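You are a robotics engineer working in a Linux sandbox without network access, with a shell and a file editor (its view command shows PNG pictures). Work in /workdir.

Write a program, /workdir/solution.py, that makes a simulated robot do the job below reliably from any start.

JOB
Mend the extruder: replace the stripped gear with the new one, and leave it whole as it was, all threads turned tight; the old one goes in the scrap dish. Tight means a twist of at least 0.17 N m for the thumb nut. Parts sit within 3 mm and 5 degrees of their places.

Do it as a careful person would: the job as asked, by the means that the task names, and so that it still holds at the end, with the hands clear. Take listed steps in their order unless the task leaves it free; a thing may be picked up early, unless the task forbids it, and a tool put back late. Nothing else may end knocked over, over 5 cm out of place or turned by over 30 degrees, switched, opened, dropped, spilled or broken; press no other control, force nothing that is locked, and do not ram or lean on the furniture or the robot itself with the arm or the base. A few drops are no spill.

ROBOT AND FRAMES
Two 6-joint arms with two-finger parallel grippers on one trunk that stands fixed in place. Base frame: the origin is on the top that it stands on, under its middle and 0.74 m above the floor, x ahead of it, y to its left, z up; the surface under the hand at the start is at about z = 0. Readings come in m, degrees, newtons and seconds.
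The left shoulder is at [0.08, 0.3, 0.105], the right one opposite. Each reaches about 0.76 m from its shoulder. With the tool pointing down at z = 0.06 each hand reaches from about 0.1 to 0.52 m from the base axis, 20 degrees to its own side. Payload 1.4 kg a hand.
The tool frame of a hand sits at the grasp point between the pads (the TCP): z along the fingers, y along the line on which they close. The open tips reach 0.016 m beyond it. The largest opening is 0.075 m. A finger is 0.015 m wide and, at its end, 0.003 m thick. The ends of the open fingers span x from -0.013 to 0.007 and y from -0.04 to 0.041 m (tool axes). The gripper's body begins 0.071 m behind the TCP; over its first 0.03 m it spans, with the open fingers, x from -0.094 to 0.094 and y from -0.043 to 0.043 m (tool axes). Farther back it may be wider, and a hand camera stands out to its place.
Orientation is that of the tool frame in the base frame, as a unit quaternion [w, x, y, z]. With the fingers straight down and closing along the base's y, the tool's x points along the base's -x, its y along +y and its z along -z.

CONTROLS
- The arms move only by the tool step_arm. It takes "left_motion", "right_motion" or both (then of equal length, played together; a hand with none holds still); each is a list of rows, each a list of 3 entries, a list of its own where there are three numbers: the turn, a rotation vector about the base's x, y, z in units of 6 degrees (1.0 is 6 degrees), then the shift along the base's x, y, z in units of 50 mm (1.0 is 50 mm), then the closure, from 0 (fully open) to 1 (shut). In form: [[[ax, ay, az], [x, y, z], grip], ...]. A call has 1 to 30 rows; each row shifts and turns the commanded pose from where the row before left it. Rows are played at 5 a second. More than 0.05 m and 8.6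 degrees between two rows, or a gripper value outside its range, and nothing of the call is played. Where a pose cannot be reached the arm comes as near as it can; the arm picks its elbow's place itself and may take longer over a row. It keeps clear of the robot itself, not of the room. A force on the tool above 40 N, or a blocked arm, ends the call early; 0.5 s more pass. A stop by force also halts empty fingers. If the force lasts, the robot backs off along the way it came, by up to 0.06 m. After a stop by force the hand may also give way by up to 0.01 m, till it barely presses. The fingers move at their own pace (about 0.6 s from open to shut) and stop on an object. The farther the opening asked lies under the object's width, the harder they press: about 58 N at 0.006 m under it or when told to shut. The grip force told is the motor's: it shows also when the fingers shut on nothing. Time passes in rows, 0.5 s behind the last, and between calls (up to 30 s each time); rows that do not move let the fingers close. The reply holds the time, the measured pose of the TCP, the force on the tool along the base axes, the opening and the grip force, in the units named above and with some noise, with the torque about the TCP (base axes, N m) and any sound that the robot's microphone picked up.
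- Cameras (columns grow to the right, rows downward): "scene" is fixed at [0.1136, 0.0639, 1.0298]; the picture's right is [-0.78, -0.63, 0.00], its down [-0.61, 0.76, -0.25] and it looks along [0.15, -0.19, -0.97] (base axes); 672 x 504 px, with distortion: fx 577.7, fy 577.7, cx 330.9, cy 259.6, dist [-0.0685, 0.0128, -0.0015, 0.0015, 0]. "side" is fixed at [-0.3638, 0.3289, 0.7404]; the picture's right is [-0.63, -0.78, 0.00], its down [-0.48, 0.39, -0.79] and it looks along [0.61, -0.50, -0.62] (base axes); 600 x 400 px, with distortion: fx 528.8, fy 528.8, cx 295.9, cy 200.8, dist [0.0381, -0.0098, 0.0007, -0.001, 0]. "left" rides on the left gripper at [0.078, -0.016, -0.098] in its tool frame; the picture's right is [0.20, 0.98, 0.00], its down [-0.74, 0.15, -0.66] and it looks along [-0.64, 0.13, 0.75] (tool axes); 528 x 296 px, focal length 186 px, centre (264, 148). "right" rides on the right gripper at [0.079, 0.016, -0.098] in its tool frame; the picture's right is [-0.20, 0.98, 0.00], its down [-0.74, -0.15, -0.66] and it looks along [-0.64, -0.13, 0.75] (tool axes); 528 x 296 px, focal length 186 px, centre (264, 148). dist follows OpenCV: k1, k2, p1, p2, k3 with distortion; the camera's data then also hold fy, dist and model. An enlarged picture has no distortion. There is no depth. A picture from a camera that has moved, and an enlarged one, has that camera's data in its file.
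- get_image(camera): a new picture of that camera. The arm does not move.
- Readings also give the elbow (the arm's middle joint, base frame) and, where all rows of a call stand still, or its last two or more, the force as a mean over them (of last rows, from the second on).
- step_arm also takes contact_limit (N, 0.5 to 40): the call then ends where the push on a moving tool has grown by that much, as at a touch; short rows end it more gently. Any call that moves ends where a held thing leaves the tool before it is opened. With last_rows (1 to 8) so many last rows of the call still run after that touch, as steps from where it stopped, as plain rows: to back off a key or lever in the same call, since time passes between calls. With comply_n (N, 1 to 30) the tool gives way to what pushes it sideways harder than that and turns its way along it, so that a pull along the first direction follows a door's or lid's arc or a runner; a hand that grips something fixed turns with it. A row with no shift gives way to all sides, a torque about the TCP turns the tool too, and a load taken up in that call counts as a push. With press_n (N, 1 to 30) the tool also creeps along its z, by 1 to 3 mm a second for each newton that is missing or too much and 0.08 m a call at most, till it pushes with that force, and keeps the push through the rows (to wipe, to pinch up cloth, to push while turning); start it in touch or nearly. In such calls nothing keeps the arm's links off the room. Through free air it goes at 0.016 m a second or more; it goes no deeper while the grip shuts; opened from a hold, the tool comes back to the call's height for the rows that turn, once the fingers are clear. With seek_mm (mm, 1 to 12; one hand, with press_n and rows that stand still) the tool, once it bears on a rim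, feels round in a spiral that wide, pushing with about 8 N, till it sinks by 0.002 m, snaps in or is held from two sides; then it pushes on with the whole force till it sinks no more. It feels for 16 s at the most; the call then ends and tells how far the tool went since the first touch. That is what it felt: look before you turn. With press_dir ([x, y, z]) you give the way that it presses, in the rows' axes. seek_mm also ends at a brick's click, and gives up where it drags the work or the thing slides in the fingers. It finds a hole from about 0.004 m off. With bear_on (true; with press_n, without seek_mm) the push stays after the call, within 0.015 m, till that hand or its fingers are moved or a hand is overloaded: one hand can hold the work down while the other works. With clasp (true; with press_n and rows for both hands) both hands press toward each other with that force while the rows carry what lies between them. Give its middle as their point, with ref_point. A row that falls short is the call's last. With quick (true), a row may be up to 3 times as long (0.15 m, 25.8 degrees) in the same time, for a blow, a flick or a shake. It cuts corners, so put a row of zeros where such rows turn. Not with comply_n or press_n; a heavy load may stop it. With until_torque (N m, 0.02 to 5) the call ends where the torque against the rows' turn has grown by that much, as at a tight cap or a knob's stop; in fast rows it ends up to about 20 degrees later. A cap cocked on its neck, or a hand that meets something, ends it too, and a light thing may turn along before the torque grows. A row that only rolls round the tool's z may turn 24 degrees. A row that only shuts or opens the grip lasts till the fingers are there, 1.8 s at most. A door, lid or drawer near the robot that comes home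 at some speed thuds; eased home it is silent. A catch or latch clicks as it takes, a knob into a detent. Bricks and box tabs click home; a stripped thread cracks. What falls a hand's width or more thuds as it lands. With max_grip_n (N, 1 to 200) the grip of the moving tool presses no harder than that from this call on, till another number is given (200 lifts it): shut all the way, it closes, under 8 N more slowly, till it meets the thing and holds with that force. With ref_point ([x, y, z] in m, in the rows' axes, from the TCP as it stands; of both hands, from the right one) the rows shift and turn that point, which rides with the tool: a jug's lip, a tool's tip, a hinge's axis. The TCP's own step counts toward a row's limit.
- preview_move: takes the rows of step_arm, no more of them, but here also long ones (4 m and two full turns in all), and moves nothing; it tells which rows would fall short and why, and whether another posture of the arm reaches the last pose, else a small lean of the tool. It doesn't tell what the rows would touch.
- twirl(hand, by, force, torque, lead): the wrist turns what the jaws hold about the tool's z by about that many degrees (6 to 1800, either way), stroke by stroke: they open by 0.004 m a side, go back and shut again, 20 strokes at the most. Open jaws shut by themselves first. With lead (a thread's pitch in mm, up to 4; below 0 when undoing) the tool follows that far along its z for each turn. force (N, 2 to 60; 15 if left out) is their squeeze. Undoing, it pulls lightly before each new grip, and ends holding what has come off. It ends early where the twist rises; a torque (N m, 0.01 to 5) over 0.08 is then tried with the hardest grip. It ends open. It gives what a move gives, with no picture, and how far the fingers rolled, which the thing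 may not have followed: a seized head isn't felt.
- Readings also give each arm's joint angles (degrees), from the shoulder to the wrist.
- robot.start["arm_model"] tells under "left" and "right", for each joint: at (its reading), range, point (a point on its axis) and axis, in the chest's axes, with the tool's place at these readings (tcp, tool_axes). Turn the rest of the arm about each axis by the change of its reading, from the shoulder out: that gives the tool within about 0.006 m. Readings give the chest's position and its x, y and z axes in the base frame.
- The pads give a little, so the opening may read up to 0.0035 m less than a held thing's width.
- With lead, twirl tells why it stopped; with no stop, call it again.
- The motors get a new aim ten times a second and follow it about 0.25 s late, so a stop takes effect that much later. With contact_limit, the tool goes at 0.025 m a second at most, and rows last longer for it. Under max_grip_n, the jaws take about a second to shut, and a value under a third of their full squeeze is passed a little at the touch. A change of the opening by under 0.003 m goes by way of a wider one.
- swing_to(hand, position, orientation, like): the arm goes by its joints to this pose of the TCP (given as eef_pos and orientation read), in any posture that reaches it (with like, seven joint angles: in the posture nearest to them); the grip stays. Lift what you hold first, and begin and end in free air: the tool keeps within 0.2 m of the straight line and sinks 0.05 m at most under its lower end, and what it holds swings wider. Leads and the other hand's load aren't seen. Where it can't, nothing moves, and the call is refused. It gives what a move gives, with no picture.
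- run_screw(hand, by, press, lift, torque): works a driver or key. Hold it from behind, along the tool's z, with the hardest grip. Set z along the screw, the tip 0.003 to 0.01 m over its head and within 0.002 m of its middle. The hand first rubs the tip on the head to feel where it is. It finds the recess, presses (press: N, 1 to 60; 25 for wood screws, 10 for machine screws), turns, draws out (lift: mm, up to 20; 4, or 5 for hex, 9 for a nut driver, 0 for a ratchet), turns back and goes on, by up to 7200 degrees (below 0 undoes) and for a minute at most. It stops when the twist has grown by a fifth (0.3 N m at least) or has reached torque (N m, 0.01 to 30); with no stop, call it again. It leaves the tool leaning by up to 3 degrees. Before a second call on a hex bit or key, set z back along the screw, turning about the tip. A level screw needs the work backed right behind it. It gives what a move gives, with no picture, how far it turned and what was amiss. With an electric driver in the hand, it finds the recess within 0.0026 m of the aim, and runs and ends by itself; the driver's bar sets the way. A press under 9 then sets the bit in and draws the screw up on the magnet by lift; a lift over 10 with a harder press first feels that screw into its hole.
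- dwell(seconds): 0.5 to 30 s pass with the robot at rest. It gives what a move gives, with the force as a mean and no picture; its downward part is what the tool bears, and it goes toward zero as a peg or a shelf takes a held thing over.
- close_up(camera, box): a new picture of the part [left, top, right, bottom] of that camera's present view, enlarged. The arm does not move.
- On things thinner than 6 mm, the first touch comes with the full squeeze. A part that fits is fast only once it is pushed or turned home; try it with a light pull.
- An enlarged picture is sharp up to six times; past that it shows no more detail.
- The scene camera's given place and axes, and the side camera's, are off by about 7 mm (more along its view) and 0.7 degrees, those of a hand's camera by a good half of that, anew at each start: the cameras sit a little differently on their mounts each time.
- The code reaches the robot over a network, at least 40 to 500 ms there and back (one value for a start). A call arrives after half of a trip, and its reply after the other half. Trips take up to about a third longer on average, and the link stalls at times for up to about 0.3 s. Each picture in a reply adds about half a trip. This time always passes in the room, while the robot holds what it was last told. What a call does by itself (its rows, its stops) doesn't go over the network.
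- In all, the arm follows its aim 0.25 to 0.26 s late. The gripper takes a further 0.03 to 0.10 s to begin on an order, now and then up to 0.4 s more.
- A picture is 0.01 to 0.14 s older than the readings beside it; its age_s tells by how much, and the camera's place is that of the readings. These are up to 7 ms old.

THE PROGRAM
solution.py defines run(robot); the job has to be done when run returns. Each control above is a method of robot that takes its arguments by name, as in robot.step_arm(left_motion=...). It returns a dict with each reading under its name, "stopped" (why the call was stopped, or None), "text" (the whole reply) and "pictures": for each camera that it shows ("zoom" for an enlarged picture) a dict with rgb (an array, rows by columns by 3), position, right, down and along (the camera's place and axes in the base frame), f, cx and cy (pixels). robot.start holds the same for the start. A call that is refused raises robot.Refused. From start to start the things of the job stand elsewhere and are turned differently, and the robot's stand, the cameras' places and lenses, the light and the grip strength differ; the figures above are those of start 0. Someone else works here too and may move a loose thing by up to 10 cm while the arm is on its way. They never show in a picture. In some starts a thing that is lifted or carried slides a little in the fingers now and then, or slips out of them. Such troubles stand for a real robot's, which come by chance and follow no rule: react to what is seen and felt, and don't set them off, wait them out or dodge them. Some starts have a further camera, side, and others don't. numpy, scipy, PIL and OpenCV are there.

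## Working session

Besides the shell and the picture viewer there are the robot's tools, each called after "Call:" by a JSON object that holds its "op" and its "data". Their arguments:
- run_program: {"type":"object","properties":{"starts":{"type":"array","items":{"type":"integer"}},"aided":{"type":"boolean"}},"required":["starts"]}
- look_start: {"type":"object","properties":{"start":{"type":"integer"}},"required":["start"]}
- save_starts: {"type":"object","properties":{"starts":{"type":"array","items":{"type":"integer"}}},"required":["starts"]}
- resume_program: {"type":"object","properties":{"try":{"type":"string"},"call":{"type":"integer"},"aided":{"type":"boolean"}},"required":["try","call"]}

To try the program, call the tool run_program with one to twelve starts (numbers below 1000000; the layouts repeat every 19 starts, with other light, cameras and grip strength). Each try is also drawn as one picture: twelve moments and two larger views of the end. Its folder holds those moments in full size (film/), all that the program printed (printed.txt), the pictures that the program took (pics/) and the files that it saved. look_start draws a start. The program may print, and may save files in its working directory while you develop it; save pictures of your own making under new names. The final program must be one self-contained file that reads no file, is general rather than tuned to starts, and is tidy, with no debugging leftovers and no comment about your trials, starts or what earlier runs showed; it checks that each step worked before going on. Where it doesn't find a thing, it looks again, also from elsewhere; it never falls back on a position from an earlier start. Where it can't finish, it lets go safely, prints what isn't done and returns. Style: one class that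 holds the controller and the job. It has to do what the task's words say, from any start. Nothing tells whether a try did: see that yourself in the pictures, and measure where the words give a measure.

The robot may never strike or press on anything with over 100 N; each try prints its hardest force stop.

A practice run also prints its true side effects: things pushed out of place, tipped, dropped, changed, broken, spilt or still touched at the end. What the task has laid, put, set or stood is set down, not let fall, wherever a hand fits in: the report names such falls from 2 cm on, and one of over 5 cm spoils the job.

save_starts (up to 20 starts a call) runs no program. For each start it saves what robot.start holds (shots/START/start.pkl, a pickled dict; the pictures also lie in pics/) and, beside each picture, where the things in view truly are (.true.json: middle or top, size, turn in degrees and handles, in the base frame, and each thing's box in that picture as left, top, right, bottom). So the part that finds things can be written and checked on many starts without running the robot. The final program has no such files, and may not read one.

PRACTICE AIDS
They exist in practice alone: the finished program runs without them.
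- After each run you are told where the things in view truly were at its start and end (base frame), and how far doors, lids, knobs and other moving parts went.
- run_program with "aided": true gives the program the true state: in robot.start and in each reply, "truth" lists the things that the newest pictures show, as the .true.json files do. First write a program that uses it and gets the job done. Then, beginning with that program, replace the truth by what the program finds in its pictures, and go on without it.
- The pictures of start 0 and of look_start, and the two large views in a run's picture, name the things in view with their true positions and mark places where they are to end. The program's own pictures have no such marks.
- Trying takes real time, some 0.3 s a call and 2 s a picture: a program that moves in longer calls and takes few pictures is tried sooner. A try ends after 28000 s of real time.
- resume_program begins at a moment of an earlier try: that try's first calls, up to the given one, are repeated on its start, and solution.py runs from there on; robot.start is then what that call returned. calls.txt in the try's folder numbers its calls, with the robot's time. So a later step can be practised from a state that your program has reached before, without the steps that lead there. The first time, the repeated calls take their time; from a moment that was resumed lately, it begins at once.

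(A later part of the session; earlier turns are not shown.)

```bash
cd /workdir; ls; ls dev dev/src runs; cat dev/mk.sh; cat dev/src/10_head.py
```

```text
dev
pics
runs
shots
solution.py
start0
dev:
__pycache__
base.py
dbg.py
e1.py
e2.py
kin.py
last.sh
mk.sh
mont.py
src
t1.py
t2.py
t3.py
t4.py
t5.py
trk.py

dev/src:
10_head.py
20_arm.py
30_fit.py
40_see.py

runs:
002_start0
003_start0
004_start0
005_start0
006_start0
006_start4
007_start4
008_start0
#!/bin/bash
# usage: mk.sh [experiment file]
cd /workdir/dev
if [ -n "$1" ]; then cat src/[1-8]*.py dbg.py "$1" > ../solution.py; else cat src/*.py > ../solution.py; fi
python3 -m py_compile ../solution.py && rm -rf ../__pycache__
"""Replace the stripped gear of the extruder and build it up again.

The arms' readings are some millimetres and degrees off, so every fine move is
guided by the hand camera: the outlines of known shapes are fitted to its
pictures, and each fit of the extruder also corrects a model of that arm.
Lengths are in metres, poses are 4 x 4 matrices, and the world frame is the one
in which the scene camera sees the table.
"""
from collections import namedtuple
from types import SimpleNamespace

import cv2
import numpy as np
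from scipy.spatial import ConvexHull
from scipy.spatial.transform import Rotation

# An upright box (half sizes a, b) or cylinder (radius a, b None) from z0 to z1.
# Solids without `edges` only hide what lies behind them.
Solid = namedtuple("Solid", "x y a b z0 z1 edges", defaults=(True,))

STUD_X, SHAFT_X, AXLE_X = 0.056, -0.009, 0.015
FRAME = [
    Solid(0, 0, 0.085, 0.035, 0.0039, 0.004),
    Solid(0, 0, 0.0677, 0.022, 0.0507, 0.0557),
    Solid(SHAFT_X, 0, 0.021, 0.021, 0.010, 0.050, False),
    Solid(0.054, 0, 0.005, 0.022, 0.004, 0.050, False),
    Solid(-0.054, 0, 0.005, 0.022, 0.004, 0.050, False),
    Solid(STUD_X, 0, 0.009, None, 0.056, 0.082, False),
    Solid(-STUD_X, 0, 0.009, None, 0.056, 0.082, False),
]
# Shapes of the loose parts, each standing on z = 0.
SHAPES = {
    "cover": [Solid(0, 0, 0.068, 0.022, 0, 0.010)],
    "nut": [Solid(0, 0, 0.0125, None, 0.0048, 0.0134)],
    "knob": [Solid(0, 0, 0.0126, None, 0.0005, 0.0138), Solid(0, 0, 0.0116, None, 0.0138, 0.0171)],
    "gear": [Solid(0, 0, 0.0175, None, 0, 0.010), Solid(0, 0, 0.007, None, 0.010, 0.020)],
}
# The height of the grasp point over a part's foot, and the part's width there.
GRIPS = {"cover": (0.0177, 0.044), "nut": (0.0185, 0.025), "knob": (0.018, 0.025), "gear": (0.0275, 0.014)}
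# The kind of each part, and its seat in the extruder's frame as (x, z).
SEATS = {
    "feed knob": ("knob", SHAFT_X, 0.094),
    "first thumb nut": ("nut", -STUD_X, 0.092),
    "second thumb nut": ("nut", STUD_X, 0.092),
    "cover": ("cover", 0.0, 0.082),
    "stripped gear": ("gear", AXLE_X, 0.059),
    "new gear": ("gear", AXLE_X, 0.059),
}
# Sections of a finger in tool axes: z, least x, greatest x, thickness.
FINGER = [(0.016, -0.005, 0.0065, 0.003), (-0.006, -0.023, 0.007, 0.007),
          (-0.040, -0.052, 0.008, 0.022), (-0.062, -0.075, 0.010, 0.045)]
FINGERTIP = np.array([0.0058, 0, 0.0155])
FULL_OPENING = 0.075
JOINTS = [0, 1, 3, 4, 5, 6]
# The play in each joint.
PLAY = np.radians([0.2, 0.12, 0.12, 0.25, 0.3, 0.3])
DOWN = np.diag([-1.0, 1.0, -1.0])


class Trouble(Exception):
    """A step did not work."""


def turn(vector):
    return Rotation.from_rotvec(vector).as_matrix()


def turn_vector(matrix):
    return Rotation.from_matrix(matrix).as_rotvec()


def about_z(degrees):
    return turn([0, 0, np.radians(degrees)])


def pose(rotation=None, position=(0, 0, 0)):
    result = np.eye(4)
    result[:3, 3] = position
    if rotation is not None:
        result[:3, :3] = rotation
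    return result


def shift(x=0.0, y=0.0, z=0.0):
    return pose(None, (x, y, z))


def inverse(t):
    return pose(t[:3, :3].T, -t[:3, :3].T @ t[:3, 3])


def apply(t, points):
    return np.asarray(points) @ t[:3, :3].T + t[:3, 3]


def small_pose(step):
    """The pose for a shift step[:3] and a turn step[3:]."""
    return pose(turn(step[3:]), step[:3])


def pose_step(t):
    return np.r_[t[:3, 3], turn_vector(t[:3, :3])]


def difference(goal, now):
    """Shift and turn, in the outer frame's axes, that lead from one pose to another."""
    return np.r_[goal[:3, 3] - now[:3, 3], turn_vector(goal[:3, :3] @ now[:3, :3].T)]


def heading(t):
    return np.degrees(np.arctan2(t[1, 0], t[0, 0]))


def tilt(t):
    return np.degrees(np.arccos(min(1.0, abs(t[2, 2]))))


def pointing_down(position, yaw):
    return pose(about_z(yaw) @ DOWN, position)


def spread(position, degrees):
    """A 6 x 6 covariance of a pose from its standard deviations."""
    return np.diag(np.r_[np.broadcast_to(position, 3), np.radians(np.broadcast_to(degrees, 3))] ** 2)


def placed(solids, x, z, edges=True):
    return [s._replace(x=s.x + x, z0=s.z0 + z, z1=s.z1 + z, edges=s.edges and edges) for s in solids]


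def corners(solid):
    if solid.b is None:
        angles = np.arange(12) * np.pi / 6
        ring = solid.a * np.c_[np.cos(angles), np.sin(angles)]
    else:
        ring = np.array([[-1, -1], [1, -1], [1, 1], [-1, 1]]) * [solid.a, solid.b]
    return np.array([(solid.x + x, solid.y + y, z) for z in (solid.z0, solid.z1) for x, y in ring])


def faces(points):
    """The planes that bound the convex hull of some points."""
    return np.unique(ConvexHull(points).equations.round(7), axis=0)


def hidden(planes, eye, points, grow):
    """Which points a convex body, grown a little, hides from the eye."""
    rays = points - eye
    rate = rays @ planes[:, :3].T
    room = grow - planes[:, 3] - planes[:, :3] @ eye
    cross = room / np.where(np.abs(rate) < 1e-9, 1e-9, rate)
    enter = np.where(rate < -1e-9, cross, 0).max(1)
    leave = np.where(rate < -1e-9, 1, cross).min(1)
    return (enter < leave) & (enter < 1 - 3 * grow / np.linalg.norm(rays, axis=1))


def outline(solid, eye, spacing):
    """Rows of point, tangent and outward direction along the edges that face the eye."""
    if solid.b is None:
        angles = np.linspace(0, 2 * np.pi, max(12, int(2 * np.pi * solid.a / spacing)), endpoint=False)
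        normals = np.c_[np.cos(angles), np.sin(angles)]
        rim = solid.a * normals
    else:
        sides = []
        for normal, depth, half in (((1, 0), solid.a, solid.b), ((0, 1), solid.b, solid.a),
                                    ((-1, 0), solid.a, solid.b), ((0, -1), solid.b, solid.a)):
            for along in np.arange(spacing / 2 - half, half, spacing):
                sides.append((*normal, depth * normal[0] - along * normal[1], depth * normal[1] + along * normal[0]))
        normals, rim = np.hsplit(np.array(sides), 2)
    rim = rim + (solid.x, solid.y)
    facing = ((eye[:2] - rim) * normals).sum(1) > 0
    zero = np.zeros(len(rim))
    rows = [np.c_[rim, zero + z, -normals[:, 1], normals[:, 0], zero, normals, zero + up][facing | seen]
            for z, up, seen in ((solid.z1, 1, eye[2] > solid.z1), (solid.z0, -1, eye[2] < solid.z0))]
    if solid.b is None:
        for i in np.flatnonzero(facing != np.roll(facing, 1)):
            normal = normals[i] + normals[i - 1]
            normal /= np.linalg.norm(normal)
            rows += [[(*((solid.x, solid.y) + solid.a * normal), z, 0, 0, 1, *normal, 0)]
                     for z in np.arange(solid.z0 + spacing / 2, solid.z1, spacing)]
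    return np.vstack(rows)


def camera_pose(picture):
    axes = np.c_[picture["right"], picture["down"], picture["along"]]
    return pose(Rotation.from_matrix(axes).as_matrix(), picture["position"])


def pixels(picture, points):
    """Where points, given in the camera's frame, show in a picture."""
    depth = np.maximum(points[..., 2:], 1e-3)
    return points[..., :2] / depth * picture["f"] + (picture["cx"] - 0.5, picture["cy"] - 0.5)


def sample(image, places):
    places = places.astype(np.float32)
    return cv2.remap(image, places[..., 0], places[..., 1], cv2.INTER_LINEAR, borderMode=cv2.BORDER_REPLICATE)


def in_picture(picture, places, margin=2):
    rows, columns = picture["rgb"].shape[:2]
    return ((places >= margin) & (places < (columns - 1 - margin, rows - 1 - margin))).all(-1)
```

```bash
cd /workdir; cat dev/src/20_arm.py dev/src/30_fit.py
```

```text
class ExtruderRepair:
    """The controller for both arms and the job itself."""

    def __init__(self, robot):
        self.robot = robot
        self.state = robot.start
        self.random = np.random.default_rng(0)
        self.arms = [self.make_arm(name) for name in ("left", "right")]
        self.extruder = None
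        self.parts = {name: SimpleNamespace(name=name, kind=kind, seat=shift(x, 0, z), mounted=name != "new gear",
                                            pose=None, in_hand=None)
                      for name, (kind, x, z) in SEATS.items()}

    # The arms' models

    def make_arm(self, name):
        """An arm's chain of joints and what is known of its errors: joint offsets (6),
        place of its foot (2), seat of its hand (6) and play in the joints (6)."""
        model = self.state["arm_model"][name]
        chest = np.array(self.state["chest position"])
        axes = np.array(model["axis"])[JOINTS]
        arm = SimpleNamespace(
            name=name,
            zero=np.radians(model["at"])[JOINTS],
            limits=np.radians(model["range"])[JOINTS],
            points=np.array(model["point"])[JOINTS] + chest,
            axes=axes / np.linalg.norm(axes, axis=1, keepdims=True),
            tool=pose(Rotation.from_matrix(np.transpose(model["tool_axes"])).as_matrix(), model["tcp"] + chest),
            errors=np.zeros(20),
            doubt=np.diag(np.r_[np.radians([1.5, 1.2, 1.2, 2.5, 2.5, 3.0]), 0.012, 0.012,
                                [0.001] * 3, np.radians([0.4] * 3), PLAY] ** 2),
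            opening=FULL_OPENING, calibrated=False, holds=None)
        arm.angles = arm.zero.copy()
        arm.nominal_mount = inverse(self.reading(arm)) @ camera_pose(self.state["pictures"][name])
        arm.mount = arm.nominal_mount
        return arm

    @staticmethod
    def chain(arm, angles):
        """The tool's pose at these joint angles, and its Jacobian."""
        link, axes, points = np.eye(4), [], []
        for axis, point, angle in zip(arm.axes, arm.points, angles - arm.zero):
            axes.append(link[:3, :3] @ axis)
            points.append(apply(link, point))
            rotation = cv2.Rodrigues(axis * angle)[0]
            link = link @ pose(rotation, point - rotation @ point)
        tool = link @ arm.tool
        return tool, np.vstack([np.cross(axes, tool[:3, 3] - points).T, np.transpose(axes)])

    def reading(self, arm):
        w, x, y, z = self.state[arm.name + "_orientation"]
        return pose(Rotation.from_quat([x, y, z, w]).as_matrix(), self.state[arm.name + "_eef_pos"])

    def tool_at(self, arm, angles, errors=None):
        """Where the tool truly is when the joints read these angles."""
        e = arm.errors if errors is None else errors
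        return shift(*e[6:8]) @ self.chain(arm, angles + e[:6] + e[14:])[0] @ small_pose(e[8:14])

    def tool(self, arm):
        return self.tool_at(arm, arm.angles)

    def joints_for(self, arm, goal, margin=1.5):
        """Joint readings that bring the tool truly to a pose, or None if it is out of reach."""
        e = arm.errors
        goal = shift(*-e[6:8]) @ goal @ inverse(small_pose(e[8:14]))
        forward = -goal[:3, 0]
        outward = goal[:3, 3] + 0.044 * forward - 0.17 * goal[:3, 2] - arm.points[0]
        bearing = np.arctan2(outward[1], outward[0])
        roll = (np.arctan2(forward[1], forward[0]) - bearing + np.pi) % (2 * np.pi) - np.pi
        angles = np.array([bearing * arm.axes[0, 2], 0.2, 1.6, 1.3, np.pi / 2, roll * np.sign(arm.axes[5, 2])])
        for _ in range(20):
            now, jacobian = self.chain(arm, angles)
            miss = difference(goal, now)
            if np.abs(miss).max() < 1e-5:
                angles = angles - e[:6] - e[14:]
                room = np.minimum(angles - arm.limits[:, 0], arm.limits[:, 1] - angles)
                return angles if room.min() > np.radians(margin) and angles[2] > np.radians(20) else None
            step = np.linalg.solve(jacobian.T @ jacobian + 1e-6 * np.eye(6), jacobian.T @ miss)
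            angles = angles + step * min(1.0, 0.5 / np.abs(step).max())
        return None

    def leaning(self, arm, position, yaw, most=45):
        """The pose nearest to straight down in which the tool reaches a position, or None."""
        outward = np.asarray(position) - arm.points[0]
        axis = np.array([outward[1], -outward[0], 0]) / np.hypot(*outward[:2])
        for lean in range(0, most + 1, 3):
            goal = pose(turn(axis * np.radians(lean)) @ about_z(yaw) @ DOWN, position)
            if self.joints_for(arm, goal, margin=3) is not None:
                return goal
        return None

    def width(self, arm):
        return self.state[arm.name + "_width"]

    def force(self, arm):
        return np.array(self.state[arm.name + "_wrist_force"])

    def note(self, arm, angles, reading):
        """Take in an arm's joint readings, sharpened by the reading of its tool. What was
        known of the play in a joint fades as that joint moves."""
        now, jacobian = self.chain(arm, angles)
        weighted = jacobian.T * [100, 100, 100, 1, 1, 1]
        angles = angles + np.linalg.solve(weighted @ jacobian + np.eye(6), weighted @ difference(reading, now))
        travel = np.degrees(np.abs(angles - arm.angles))
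        kept = np.r_[np.ones(14), np.exp(-np.maximum(travel - 0.05, 0))]
        arm.errors *= kept
        arm.doubt = arm.doubt * np.outer(kept, kept) + np.diag(
            np.r_[np.radians(0.015) ** 2 * travel, np.zeros(8), PLAY ** 2 * (1 - kept[14:] ** 2)])
        arm.angles = angles

    # Moving

    def command(self, control, **arguments):
        """Call a control that moves, and take in the new readings."""
        self.state = getattr(self.robot, control)(**arguments)
        for arm in self.arms:
            self.note(arm, np.radians(self.state[arm.name + "_joint angles"])[JOINTS], self.reading(arm))
        return self.state

    def play(self, arm, steps, rest=0, **options):
        """Play rows, each a shift and a turn in the base's axes, then some rows at rest.
        Returns why the arm stopped early, if it did."""
        grip = float(np.clip(1 - arm.opening / FULL_OPENING, 0, 1))
        rows = [[(np.degrees(step[3:]) / 6).tolist(), (step[:3] / 0.05).tolist(), grip]
                for step in [*steps, *np.zeros((rest, 6))]]
        for first in range(0, len(rows), 30):
            if self.command("step_arm", **{arm.name + "_motion": rows[first:first + 30]}, **options)["stopped"]:
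                break
        return self.state["stopped"]

    def follow(self, arm, way, pace=0.025, rest=2, **options):
        """Move smoothly through joint readings, by at most `pace` a row."""
        way = np.array([arm.angles, *way])
        poses = [self.chain(arm, angles)[0] for angles in way]
        legs = [difference(b, a) for a, b in zip(poses, poses[1:])]
        rows = np.r_[0, np.cumsum([max(np.linalg.norm(leg[:3]) / pace, np.linalg.norm(leg[3:]) / 0.13, 1e-6)
                                   for leg in legs])]
        share = np.linspace(0, 1, int(np.ceil(rows[-1] * 1.2)) + 1)
        share = 0.6 * share + 0.4 * share ** 2 * (3 - 2 * share)
        poses = [self.chain(arm, np.array([np.interp(at, rows, joint) for joint in way.T]))[0]
                 for at in share * rows[-1]]
        return self.play(arm, [difference(b, a) for a, b in zip(poses, poses[1:])], rest, **options)

    def move(self, arm, goal, pace=0.025, rest=2, **options):
        """Move the tool in a straight line to a pose."""
        now = self.tool(arm)
        step = difference(goal, now)
        count = int(max(np.linalg.norm(step[:3]) / 0.015, np.linalg.norm(step[3:]) / 0.15)) + 1
        way = [self.joints_for(arm, pose(turn(step[3:] * k) @ now[:3, :3], now[:3, 3] + step[:3] * k), 0.6)
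               for k in np.arange(1, count + 1) / count]
        if way[-1] is None:
            raise Trouble(f"the {arm.name} hand does not reach {goal[:3, 3].round(3)}")
        return self.follow(arm, [angles for angles in way if angles is not None], pace, rest, **options)

    def settle(self, arm, goal, within=0.0006, tries=6):
        """Move to a pose in free air, and correct what the joints' friction leaves over."""
        for attempt in range(tries):
            miss = difference(goal, self.tool(arm))
            level = np.linalg.norm(miss[3:]) < 0.012
            if level and np.linalg.norm(miss[:2]) < within and abs(miss[2]) < 1.5 * within:
                return
            if np.linalg.norm(miss[:3]) > 0.005 or np.linalg.norm(miss[3:]) > 0.04:
                stopped = self.move(arm, goal)
            else:
                stopped = self.play(arm, [miss * np.repeat([0.7, 0.2 if level else 0.7], 3)], rest=2)
            if stopped:
                raise Trouble(f"the {arm.name} hand was stopped: {stopped}")

    def set_opening(self, arm, opening, rest=1, **options):
        arm.opening = opening
        self.play(arm, [], rest, **options)

    # Fitting outlines to pictures

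    @staticmethod
    def visible_edges(picture, solids, seen_as, screens):
        """Visible edge points of a shape: in its frame, in the picture, their normals
        there, and how they move in the picture with the shape's pose."""
        eye = inverse(seen_as)[:3, 3]
        spacing = float(np.clip(4 * np.linalg.norm(eye) / picture["f"], 0.0006, 0.002))
        bodies = [faces(corners(solid)) for solid in solids]
        rows = []
        for i, solid in enumerate(solids):
            if solid.edges:
                part = outline(solid, eye, spacing)
                for j, body in enumerate(bodies):
                    if j != i:
                        part = part[~hidden(body, eye, part[:, :3], 0.0005)]
                rows.append(part)
        rows = np.vstack(rows)
        for screen in screens:
            rows = rows[~hidden(screen, np.zeros(3), apply(seen_as, rows[:, :3]), 0.0007)]
        rows = rows[in_picture(picture, pixels(picture, apply(seen_as, rows[:, :3])))]
        points = rows[:, :3]

        def moved(by):
            return (pixels(picture, apply(seen_as, points + 1e-5 * by)) - places) / 1e-5

        places = pixels(picture, apply(seen_as, points))
        tangents = moved(rows[:, 3:6])
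        normals = tangents[:, ::-1] * (1, -1) / (np.linalg.norm(tangents, axis=1, keepdims=True) + 1e-9)
        rates = np.stack([moved(axis) for axis in np.eye(3)]
                         + [moved(np.cross(axis, points)) for axis in np.eye(3)], -1)
        return places, normals, rates

    @staticmethod
    def nearest_edges(image, places, normals, reach):
        """Distance along each normal to the likeliest edge, and how clear that edge is."""
        steps = np.arange(-reach - 2, reach + 2.01, 0.5)
        line = places[:, None] + steps[:, None] * normals[:, None]
        sideways = normals[:, None, ::-1] * (1, -1)
        profile = sum(sample(image, line + k * sideways) for k in (-1.5, 0, 1.5)) / 3
        change = np.linalg.norm(profile[:, 4:] - profile[:, :-4], axis=2)
        before, here, after = change[:, :-2], change[:, 1:-1], change[:, 2:]
        steps = steps[3:-3]
        score = ((here >= before) & (here > after)) * np.sqrt(np.minimum(here, 60)) * np.exp(-(steps / reach) ** 2)
        best = np.arange(len(places)), score.argmax(1)
        bend = np.minimum(before[best] - 2 * here[best] + after[best], -1e-6)
        distance = steps[best[1]] + np.clip(0.25 * (before[best] - after[best]) / bend, -0.5, 0.5)
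        return distance, np.clip((here[best] - 4) / 16, 0, 1) * (score[best] > 0)

    def likely_steps(self, image, places, normals, rates, doubt):
        """Search the poses that the doubt allows for those whose outline lies on edges."""
        pick = np.linspace(0, len(places) - 1, min(len(places), 200)).astype(int)
        places, normals, rates = places[pick], normals[pick], rates[pick]
        gx, gy = (cv2.Sobel(image, cv2.CV_32F, *d) / 8 for d in ((1, 0), (0, 1)))
        tensor = np.dstack([(gx * gx).sum(2), (gx * gy).sum(2), (gy * gy).sum(2)])
        tensor /= (tensor[..., :1] + tensor[..., 2:]) + 40
        weights = np.c_[normals[:, 0] ** 2 - 0.3, 2 * normals[:, 0] * normals[:, 1], normals[:, 1] ** 2 - 0.3]
        root = np.linalg.cholesky(doubt)
        extent = np.sqrt(((rates @ root) ** 2).sum((1, 2)).mean())
        draws, width = np.zeros((1, 6)), 1.2
        while True:
            blur = max(1.0, extent * width / 6)
            field = cv2.GaussianBlur(tensor, (0, 0), blur)
            draws = draws[self.random.integers(len(draws), size=1500)] + self.random.normal(0, width, (1500, 6))
            where = places + np.einsum("pik,nk->npi", rates @ root, draws)
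            score = (sample(field, where) * weights).sum(2).mean(1) * np.exp(-0.004 * (draws ** 2).sum(1))
            draws = draws[np.argsort(-score)[:60]]
            if blur == 1.0:
                return draws[[0, 15, 40]] @ root.T
            width *= 0.5

    def fit(self, picture, solids, seen_as, doubt, screens=()):
        """Fit a shape to a picture, starting from its pose `seen_as` in the camera's frame.

        Returns the better pose, the step that leads to it, the information that the
        picture holds on that step, and the share of the outline that lies on edges.
        """
        image = cv2.GaussianBlur(picture["rgb"].astype(np.float32), (0, 0), 0.8)
        unit = max(1.0, picture["f"] / 600)
        best = SimpleNamespace(pose=seen_as, step=np.zeros(6), information=np.zeros((6, 6)), share=0.0, merit=-1e9)
        places, normals, rates = self.visible_edges(picture, solids, seen_as, screens)
        if len(places) < 20:
            return best
        prior = np.linalg.inv(doubt)
        for step in [np.zeros(6), *self.likely_steps(image, places, normals, rates, doubt)]:
            for reach in (5, 4, 3, 2, 2):
                places, normals, rates = self.visible_edges(picture, solids, seen_as @ small_pose(step), screens)
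                if len(places) < 20:
                    break
                distance, clarity = self.nearest_edges(image, places, normals, reach * unit)
                slope = np.einsum("pi,pik->pk", normals, rates)
                change = np.zeros(6)
                for _ in range(5):
                    miss = (distance - slope @ change) / unit
                    weight = clarity / (1 + (miss / (0.3 * reach)) ** 2) ** 2 / unit ** 2
                    information = slope.T @ (slope * weight[:, None])
                    change = np.linalg.solve(information + prior, slope.T @ (weight * distance) - prior @ step)
                step = step + change
            else:
                share = np.mean((np.abs(miss) < 1.2) & (clarity > 0.15))
                merit = np.mean(np.minimum(1, 2 * clarity) / (1 + miss ** 2)) - 0.002 * step @ prior @ step
                if merit > best.merit:
                    best = SimpleNamespace(pose=seen_as @ small_pose(step), step=step, information=information,
                                           share=share, merit=merit)
        return best
```

```bash
cd /workdir; cat dev/src/40_see.py dev/dbg.py dev/e2.py dev/mont.py dev/last.sh
```

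```text
    # Seeing with a hand camera

    def camera(self, arm, errors=None):
        return self.tool_at(arm, arm.angles, errors) @ arm.mount

    def hand_picture(self, arm, points=None, margin=0.01):
        """A picture from a hand, enlarged around some points if they are given."""
        whole = self.state_picture(arm.name)
        size = np.array(whole["rgb"].shape[1::-1])
        middle, zoom = size / 2, 1.0
        if points is not None:
            seen = apply(inverse(self.camera(arm)), points)
            places = pixels(whole, seen)
            pad = margin * whole["f"] / max(np.median(seen[:, 2]), 0.05)
            low, high = np.clip(places.min(0) - pad, 0, size), np.clip(places.max(0) + pad, 0, size)
            zoom = float(np.clip((size / np.maximum(high - low, 1)).min(), 1, 6))
            middle = np.clip((low + high) / 2, size / zoom / 2, size - size / zoom / 2)
        box = np.r_[middle - size / zoom / 2, middle + size / zoom / 2].round().astype(int).tolist()
        picture = self.robot.close_up(camera=arm.name, box=box)["pictures"]["zoom"]
        self.note(arm, arm.angles, camera_pose(picture) @ inverse(arm.nominal_mount))
        return picture

    def state_picture(self, camera):
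        return self.robot.start["pictures"][camera]

    def screens(self, arm, held=True):
        """The fingers, and what they hold, as bodies in the camera's frame."""
        half = self.width(arm) / 2
        bodies = [[(x, side * (half + out), z) for z, low, high, thick in FINGER[k:k + 2]
                   for x in (low, high) for out in (0, thick)] for side in (1, -1) for k in range(len(FINGER) - 1)]
        if held and arm.holds:
            bodies += [apply(arm.holds.in_hand, corners(solid)) for solid in SHAPES[arm.holds.kind]]
        return [faces(apply(inverse(arm.mount), body)) for body in bodies]

    def find_fingertips(self, arm):
        """Correct the camera's place on the hand by where the open fingertips show."""
        picture = self.hand_picture(arm, apply(self.tool(arm), FINGERTIP + [[0, -0.04, 0], [0, 0.04, 0]]), 0.012)
        ys, zs = np.arange(-0.056, 0.056, 1e-4), np.arange(0.036, -0.012, -1e-4)
        plane = np.stack(np.broadcast_arrays(FINGERTIP[0], ys[None], zs[:, None]), -1)
        image = sample(cv2.GaussianBlur(picture["rgb"].astype(np.float32), (0, 0), 0.8),
                       pixels(picture, apply(inverse(arm.nominal_mount), plane)))
        colour = 2 * image[..., 1] - (image[..., 0] + image[..., 2]) / 2
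        tips = []
        for side in (ys < 0, ys > 0):
            half = colour[:, side]
            finger, table = np.percentile(half[-60:], 12), np.median(half[:250])
            count, labels, stats, _ = cv2.connectedComponentsWithStats((half < (finger + table) / 2).astype(np.uint8))
            if table - finger < 20 or count < 2:
                return False
            blob = labels == 1 + stats[1:, cv2.CC_STAT_AREA].argmax()
            top = np.argmax(blob.sum(1) >= 12)
            end = blob[top + 10:top + 20]
            if not (0 < top < len(zs) - 40 and 20 < end.sum(1).mean() < 50):
                return False
            tips.append((FINGERTIP[0], ys[side][end.any(0)].mean(), zs[top]))
        tips, eye = np.array(tips), arm.nominal_mount[:3, 3]
        offset = FINGERTIP - eye - (tips.mean(0) - eye) * (FULL_OPENING + 0.0033) / (tips[1, 1] - tips[0, 1])
        if abs(tips[1, 2] - tips[0, 2]) > 0.003 or np.linalg.norm(offset) > 0.014:
            return False
        arm.mount = shift(*offset) @ arm.nominal_mount
        return True

    def extruder_shape(self, without=None):
        solids = list(FRAME)
        for part in self.parts.values():
            if part.mounted and part is not without:
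                solids += placed(SHAPES[part.kind], part.seat[0, 3], part.seat[2, 3], part.kind != "gear")
        return solids

    def sight_extruder(self, arm, without=None):
        """Correct an arm's model by a picture of the extruder. Returns whether that worked."""
        solids = self.extruder_shape(without)
        points = apply(self.extruder, np.vstack([corners(solid) for solid in solids]))
        picture = self.hand_picture(arm, points, 0.004 if arm.calibrated else 0.02)

        def seen_with(errors):
            return inverse(self.camera(arm, errors)) @ self.extruder

        before = seen_with(arm.errors)
        slope = np.transpose([pose_step(inverse(before) @ seen_with(arm.errors + 1e-5 * e)) / 1e-5 for e in np.eye(20)])
        doubt = slope @ arm.doubt @ slope.T + spread(0.0001, 0.05)
        found = self.fit(picture, solids, before, doubt, self.screens(arm))
        if found.share < 0.6:
            return False
        gain = arm.doubt @ slope.T @ np.linalg.inv(doubt)
        for _ in range(2):
            arm.errors = arm.errors + gain @ pose_step(inverse(seen_with(arm.errors)) @ found.pose)
        left = np.linalg.inv(np.linalg.inv(doubt) + found.information / 4)
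        arm.doubt = arm.doubt - gain @ (doubt - left) @ gain.T
        return True

    def sight_held(self, arm, doubt):
        """Measure how the hand holds its part. Returns whether that worked."""
        part = arm.holds
        solids = SHAPES[part.kind]
        points = apply(self.tool(arm) @ part.in_hand, np.vstack([corners(solid) for solid in solids]))
        found = self.fit(self.hand_picture(arm, points, 0.006), solids, inverse(arm.mount) @ part.in_hand, doubt,
                         self.screens(arm, held=False))
        if found.share > 0.5:
            part.in_hand = arm.mount @ found.pose
        return found.share > 0.5



import pickle, time, os
np.set_printoptions(suppress=True, linewidth=200)
class Spy:
    def __init__(s, robot, job):
        s._r = robot; s._j = job; s.start = robot.start; s.Refused = robot.Refused; s.n = 0
    def __getattr__(s, name):
        def f(**k):
            s.n += 1
            return getattr(s._r, name)(**k)
        return f
class Dev(ExtruderRepair):
    def __init__(s, robot):
        s.log = []; s.loud = False
        super().__init__(Spy(robot, s))
    def show(s, arm, tag=''):
        l = s.state; h = arm.name; T = s.tool(arm)
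        if s.extruder is not None: T = inverse(s.extruder) @ T
        ex = {k: v for k, v in l.items() if not (k.startswith(('left_', 'right_', 'chest', 'left joints', 'right joints')) or k in ('text', 'time', 'pictures', 'stopped', 'truth'))}
        print(f"#{s.robot.n} {l['time']:.0f}s {h[0]} {tag}", (T[:3, 3] * 1000).round(1), f"y{heading(T @ pose(DOWN)):.1f} t{tilt(T):.1f}", 'F', l[h + '_wrist_force'], 'Tz', l[h + '_ft_torque'][2], 'w', l[h + '_width'], l[h + '_finger_force'], l['stopped'] or '', ex or '')
    def snap(s, cam, box=None, tag=''):
        c = dict(s.robot.close_up(camera=cam, box=box or [0, 0, 528, 296])['pictures']['zoom']); c['tag'] = tag; s.log.append(c); return c
    def fit(s, picture, solids, seen_as, doubt, screens=(), **k):
        f = super().fit(picture, solids, seen_as, doubt, screens, **k)
        e = s.visible_edges(picture, solids, f.pose, screens)[0]
        tag = f"#{s.robot.n} n{len(solids)} sh{f.share:.2f}"
        s.log.append(dict(picture, tag=tag, fit=(solids, seen_as, doubt, screens), pose=f.pose, edges=e, k=k))
        if s.loud: print(f'   fit[{len(s.log)-1}]', tag, len(e), 'step', (f.step[:3] * 1000).round(1), np.degrees(f.step[3:]).round(1))
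        return f
    def find_fingertips(s, arm):
        ok = super().find_fingertips(arm)
        print('tips', arm.name, ok, ((arm.mount - arm.nominal_mount)[:3, 3] * 1000).round(1)); return ok
    def held(s, arm, tag=''):
        T = arm.holds.in_hand; print('   held', tag, arm.holds.name, (T[:3, 3] * 1000).round(1), 'axis', np.degrees(T[:2, 2]).round(1), 'yaw', round(heading(T), 1))
    def settle(s, arm, goal, *a, **k):
        n = s.robot.n; super().settle(arm, goal, *a, **k); m = difference(goal, s.tool(arm))
        if s.loud: print('   settle', s.robot.n - n, (m[:3] * 1000).round(1), np.degrees(m[3:]).round(1))
    def dump(s): pickle.dump(s.log, open('log.pkl', 'wb'))
    def ckpt(s, name):
        print('CKPT', name, s.robot.n)
        pickle.dump({k: v for k, v in s.__dict__.items() if k not in ('robot', 'log', 'state')} | {'n': s.robot.n}, open(f'ck_{name}.pkl', 'wb'))
    def restore(s, path):
        d = pickle.load(open(path, 'rb')); s.robot.n = d.pop('n'); s.__dict__.update(d)
def run(robot):
    j=Dev(robot); a=j.arms[0]; j.loud=True
    try: go(j,a)
    finally: j.dump()
def go(j,a):
    j.extruder=E=pose(about_z(-90),[.235,.03,0])
    j.move(a,pointing_down([0.25,0.25,0.15],-30))
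    j.find_fingertips(a)
    for x,y,yaw in ((.245,.04,0),(.245,.02,-50),(.24,.06,30)):
        j.move(a,j.leaning(a,[x,y,.155],yaw)); j.sight_extruder(a); a.calibrated=True
    print(np.degrees(a.errors[:6]).round(2),(a.errors[6:11]*1000).round(1))
    def approach(p,yaw,extra=0.014):
        h,w=GRIPS[p.kind]; c=apply(E@p.seat,[0,0,h])
        a.opening=w+extra
        j.move(a,j.leaning(a,c+[0,0,.03],yaw)); j.settle(a,pointing_down(c+[0,0,.02],yaw),0.001); j.sight_extruder(a)
        j.settle(a,pointing_down(c+[0,0,.006],yaw)); j.sight_extruder(a)
        j.settle(a,pointing_down(c,yaw)); j.sight_extruder(a); j.show(a,'at '+p.name)
    p=j.parts['feed knob']; approach(p,-40)
    j.set_opening(a,0,rest=3); j.show(a,'shut')
    p.mounted=False; a.holds=p; p.in_hand=inverse(j.tool(a))@E@p.seat; j.held(a)
    j.sight_extruder(a); j.show(a); p.in_hand=inverse(j.tool(a))@E@p.seat; j.held(a,'by seat')
    j.sight_held(a,spread(.002,2)); j.held(a)
    j.ckpt('knob')
    for i in range(10):
        j.play(a,[np.r_[0,0,.003,0,0,0]],rest=1); j.show(a,'pull')
    j.sight_held(a,spread(.002,2)); j.held(a); j.sight_extruder(a)
    j.move(a,j.leaning(a,[.22,.2,.15],-40)); j.move(a,pointing_down([.22,.25,.03],-40))
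    for i in range(8):
        j.play(a,[np.r_[0,0,-.002,0,0,0]],rest=2); j.show(a,'down')
        if abs(j.force(a)[2])>6: break
    j.set_opening(a,.04,rest=2); a.holds=None; j.snap('left',[176,80,352,179],'released')
    j.move(a,pointing_down([.22,.25,.15],-40))
    p=j.parts['first thumb nut']; approach(p,-40)
    j.ckpt('nut')
    for i in range(6):
        r=j.command('twirl',hand='left',by=-360,force=30,lead=-0.8); j.show(a,'twirl'); j.snap('left',[176,80,352,179],'twirl')
import sys,pickle,cv2,numpy as np
def mont(ims,path,cols=3,w=660,labels=None):
    out=[]
    for i,im in enumerate(ims):
        h=int(w*296/528)
        k=min(w/im.shape[1],h/im.shape[0]); a=cv2.resize(im,None,fx=k,fy=k,interpolation=cv2.INTER_AREA if k<1 else cv2.INTER_LINEAR)
        c=np.zeros((h,w,3),np.uint8); c[:a.shape[0],:a.shape[1]]=a[:h,:w]
        if labels: cv2.putText(c,str(labels[i]),(4,16),0,0.55,(0,255,255),2)
        out.append(c)
    while len(out)%cols: out.append(out[0]*0)
    cv2.imwrite(path,np.vstack([np.hstack(out[i:i+cols]) for i in range(0,len(out),cols)]))
if __name__=='__main__':
    L=pickle.load(open(sys.argv[1],'rb'))
    idx=eval(sys.argv[2]) if len(sys.argv)>2 else range(len(L))
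    idx=[i for i in idx if i<len(L)]
    cols=int(sys.argv[3]) if len(sys.argv)>3 else 3
    def dr(c):
        im=cv2.resize(c['rgb'][:,:,::-1],None,fx=2,fy=2,interpolation=cv2.INTER_CUBIC)
        for u in c.get('edges',[]): cv2.circle(im,(int(u[0]*2+1),int(u[1]*2+1)),1,(255,0,255),-1)
        return im
    mont([dr(L[i]) for i in idx],'/tmp/m1.png',cols,min(900,1800//cols),[f"{i} {L[i]['tag']}" for i in idx])
#!/bin/bash
ls -d /workdir/runs/*/ | sort -V | tail -1
```

```bash
cd /workdir/runs/008_start0; ls . film; sed -n 25,48p calls.txt | cut -c1-400; cat printed.txt | cut -c1-220 | sed -n 1,200p | tail -75
```

```text
.:
calls.txt
ck_knob.pkl
ck_nut.pkl
film
film.png
log.pkl
pics
printed.txt
solution.py

film:
00_0s.png
01_14s.png
02_26s.png
03_31s.png
04_42s.png
05_56s.png
06_69s.png
07_80s.png
08_156s.png
09_192s.png
10_271s.png
11_311s.png
25 35.4 s close_up
26 35.9 s close_up
27 37.2 s step_arm
28 38.3 s step_arm
29 39.3 s step_arm
30 40.4 s step_arm
31 41.4 s step_arm
32 42.4 s step_arm
33 43.4 s step_arm
34 44.5 s step_arm
35 45.5 s step_arm
36 46.5 s step_arm
37 46.7 s close_up
38 47.1 s close_up
39 50.1 s step_arm
40 52.4 s step_arm
41 53.7 s step_arm
42 54.9 s step_arm
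43 56.1 s step_arm
44 57.4 s step_arm
45 58.6 s step_arm
46 59.9 s step_arm
47 61.1 s step_arm
48 62.3 s step_arm
tips left True [-1.8  4.2  0.1]
   fit[0] #4 n14 sh0.96 795 step [6.  1.2 3. ] [ 0.9 -1.1  3.1]
   fit[1] #6 n14 sh0.93 696 step [ 1.2 -0.1  0.9] [-0.2 -0.3 -0.1]
   fit[2] #8 n14 sh0.93 673 step [-0.1  3.5 -0.2] [ 0.3 -0.   0.4]
[ 0.07  0.65  0.04  0.5  -0.   -3.05] [ 2.6 -0.7  0.1  0.  -0. ]
   settle 6 [-0.1  0.9 -0.3] [0.4 0.2 0.3]
   fit[3] #16 n14 sh0.96 760 step [ 0.5 -0.6  0.8] [-0.  -0.2 -0.1]
   settle 4 [-0.  -0.1 -0.4] [-0.2 -0.1  0.2]
   fit[4] #21 n14 sh0.97 747 step [-0.1  0.3 -0.3] [-0.   0.   0.1]
   settle 1 [-0.1  0.2  0.4] [ 0.1 -0.   0.1]
   fit[5] #23 n14 sh0.95 733 step [ 0.1 -0.  -0.1] [-0.1 -0.1  0.1]
#23 33s l at feed knob [ -9.1   0.5 111.5] y49.8 t0.1 F [1.3, -1.6, -0.3] Tz -0.02 w 0.039 0.1  
#24 35s l shut [ -8.7   0.2 111.7] y49.8 t0.1 F [0.5, -0.3, 0.3] Tz -0.07 w 0.0238 58.2  
   held  feed knob [ 0.4  0.2 17.7] axis [-0.1 -0.1] yaw -130.2
   fit[6] #25 n12 sh0.98 635 step [-0.1  0.2 -0. ] [-0. -0.  0.]
#25 35s l  [ -8.9   0.4 111.4] y49.8 t0.1 F [0.5, -0.3, 0.3] Tz -0.07 w 0.0238 58.2  
   held by seat feed knob [ 0.4 -0.2 17.4] axis [-0.1 -0. ] yaw -130.2
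   fit[7] #26 n2 sh0.76 253 step [ 0.2  0.3 -0.4] [-0.9 -0.4 -0. ]
   held  feed knob [ 0.1 -0.1 17.8] axis [-0.5  0.8] yaw -130.1
CKPT knob 26
#27 37s l pull [ -8.1  -0.3 113. ] y49.7 t0.2 F [0.4, 0.4, -0.2] Tz 0.03 w 0.0238 57.7  {'heard': 'pop'}
#28 38s l pull [ -8.3  -0.  115.8] y49.7 t0.2 F [-0.6, 1.4, -2.5] Tz 0.03 w 0.0238 58.5  
#29 39s l pull [ -8.1  -0.  119.5] y49.7 t0.2 F [-1.4, 1.0, -1.3] Tz 0.04 w 0.0238 58.4  
#30 40s l pull [ -7.7  -0.5 122.3] y49.6 t0.2 F [-0.5, 1.8, -1.4] Tz -0.02 w 0.0238 58.3  
#31 41s l pull [ -5.9   0.2 126.4] y49.6 t0.7 F [-0.8, 1.8, -0.5] Tz 0.01 w 0.0238 58.2  
#32 42s l pull [ -5.5   0.9 128.1] y49.5 t0.9 F [-0.3, 0.6, -0.9] Tz -0.01 w 0.0238 58.0  
#33 43s l pull [ -5.7   1.  131.8] y49.5 t0.9 F [-1.3, 2.7, -0.9] Tz 0.0 w 0.0238 58.2  
#34 44s l pull [ -5.7   1.3 134.5] y49.6 t1.0 F [-1.7, 1.8, -1.4] Tz -0.01 w 0.0238 58.4  
#35 46s l pull [ -5.9   1.5 137.8] y49.7 t1.0 F [-1.6, 2.7, -1.8] Tz -0.01 w 0.0238 58.1  
#36 46s l pull [ -5.9   1.7 140.9] y49.7 t1.0 F [-2.1, 2.8, -1.4] Tz 0.01 w 0.0238 57.4  
   fit[8] #37 n2 sh0.73 254 step [ 0.1 -0.  -0. ] [-0.1 -0.3 -0. ]
   held  feed knob [ 0.  -0.2 17.8] axis [-0.3  1.1] yaw -130.2
   fit[9] #38 n12 sh0.99 654 step [-0.4 -0.3 -0.2] [-0.   0.1 -0.1]
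#41 54s l down [-221.6  -22.8   36.9] y50.2 t2.1 F [0.7, 0.0, 0.8] Tz -0.02 w 0.0 44.0  
#42 55s l down [-221.4  -23.6   35.6] y50.2 t2.4 F [-0.2, 0.8, 1.3] Tz -0.01 w 0.0 44.2  
#43 56s l down [-221.3  -23.3   33.6] y50.2 t2.4 F [-0.7, 1.1, 1.2] Tz 0.0 w 0.0 43.7  
#44 57s l down [-221.2  -23.4   31.5] y50.2 t2.3 F [-0.8, 0.6, 0.6] Tz 0.01 w 0.0 44.3  
#45 59s l down [-221.3  -23.6   30.1] y50.2 t2.4 F [-1.0, -0.1, -0.2] Tz 0.0 w 0.0 45.0  
#46 60s l down [-221.3  -23.6   30. ] y50.2 t2.4 F [-0.7, 1.1, 0.1] Tz -0.02 w 0.0 43.9  
#47 61s l down [-221.3  -23.6   30. ] y50.2 t2.4 F [-1.1, 0.5, 0.4] Tz 0.0 w 0.0 44.6  
#48 62s l down [-221.3  -23.7   30. ] y50.2 t2.4 F [-1.0, 0.0, -0.3] Tz -0.05 w 0.0 44.0  
   settle 2 [ 0.6 -0.7 -0.6] [-0.2 -0.3  0.1]
   fit[11] #55 n12 sh0.98 767 step [-0.8  1.3 -0.4] [0.1 0.1 0. ]
   settle 4 [ 0.4 -0.3  0.9] [ 0.  -0.1 -0.1]
   fit[12] #60 n12 sh0.96 745 step [-0.   0.5  0.1] [ 0.  -0.   0.1]
   settle 3 [-0.5 -0.1  0.1] [ 0.2 -0.  -0.1]
   fit[13] #64 n12 sh0.95 736 step [-0.2  0.4 -0.1] [ 0.  -0.   0.1]
#64 82s l at first thumb nut [-56.2   0.5 110.6] y50.1 t0.2 F [1.2, 0.2, 0.3] Tz 0.0 w 0.039 0.0  
CKPT nut 64
#65 119s l twirl [-54.8  -0.7 110. ] y43.2 t0.6 F [0.3, 0.1, -0.5] Tz 0.04 w 0.0378 0.1  {'fingers rolled': -360.0, 'strokes': 4}
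#67 156s l twirl [-55.7  -0.2 109.1] y36.1 t0.3 F [-0.4, 0.4, 0.2] Tz 0.02 w 0.038 0.0  {'fingers rolled': -360.0, 'strokes': 4}
#69 192s l twirl [-55.8   0.2 108.9] y30.7 t0.4 F [0.2, -0.1, 0.5] Tz 0.04 w 0.0378 0.2  {'fingers rolled': -360.0, 'strokes': 4}
#71 231s l twirl [-53.8  -0.3 108.8] y22.9 t0.4 F [0.0, -0.4, -0.7] Tz 0.0 w 0.0382 0.0  {'fingers rolled': -360.0, 'strokes': 4}
#73 271s l twirl [-54.   -0.1 109.2] y16.2 t0.7 F [-0.4, -0.5, -1.1] Tz 0.05 w 0.0382 0.0  {'fingers rolled': -360.0, 'strokes': 4}
#75 311s l twirl [-53.1  -0.1 109.1] y10.3 t0.7 F [1.2, -0.5, -0.2] Tz 0.02 w 0.038 0.0  {'fingers rolled': -360.0, 'strokes': 4}
Traceback (most recent call last):
  File "solution.py", line 631, in run
    finally: j.dump()
             ~~~~~~^^
  File "solution.py", line 622, in dump
    def dump(s): pickle.dump(s.log, open('log.pkl', 'wb'))
                 ~~~~~~~~~~~^^^^^^^^^^^^^^^^^^^^^^^^^^^^^^
_pickle.PicklingError: Can't pickle <class '<run_path>.Solid'>: import of module '<run_path>' failed
```

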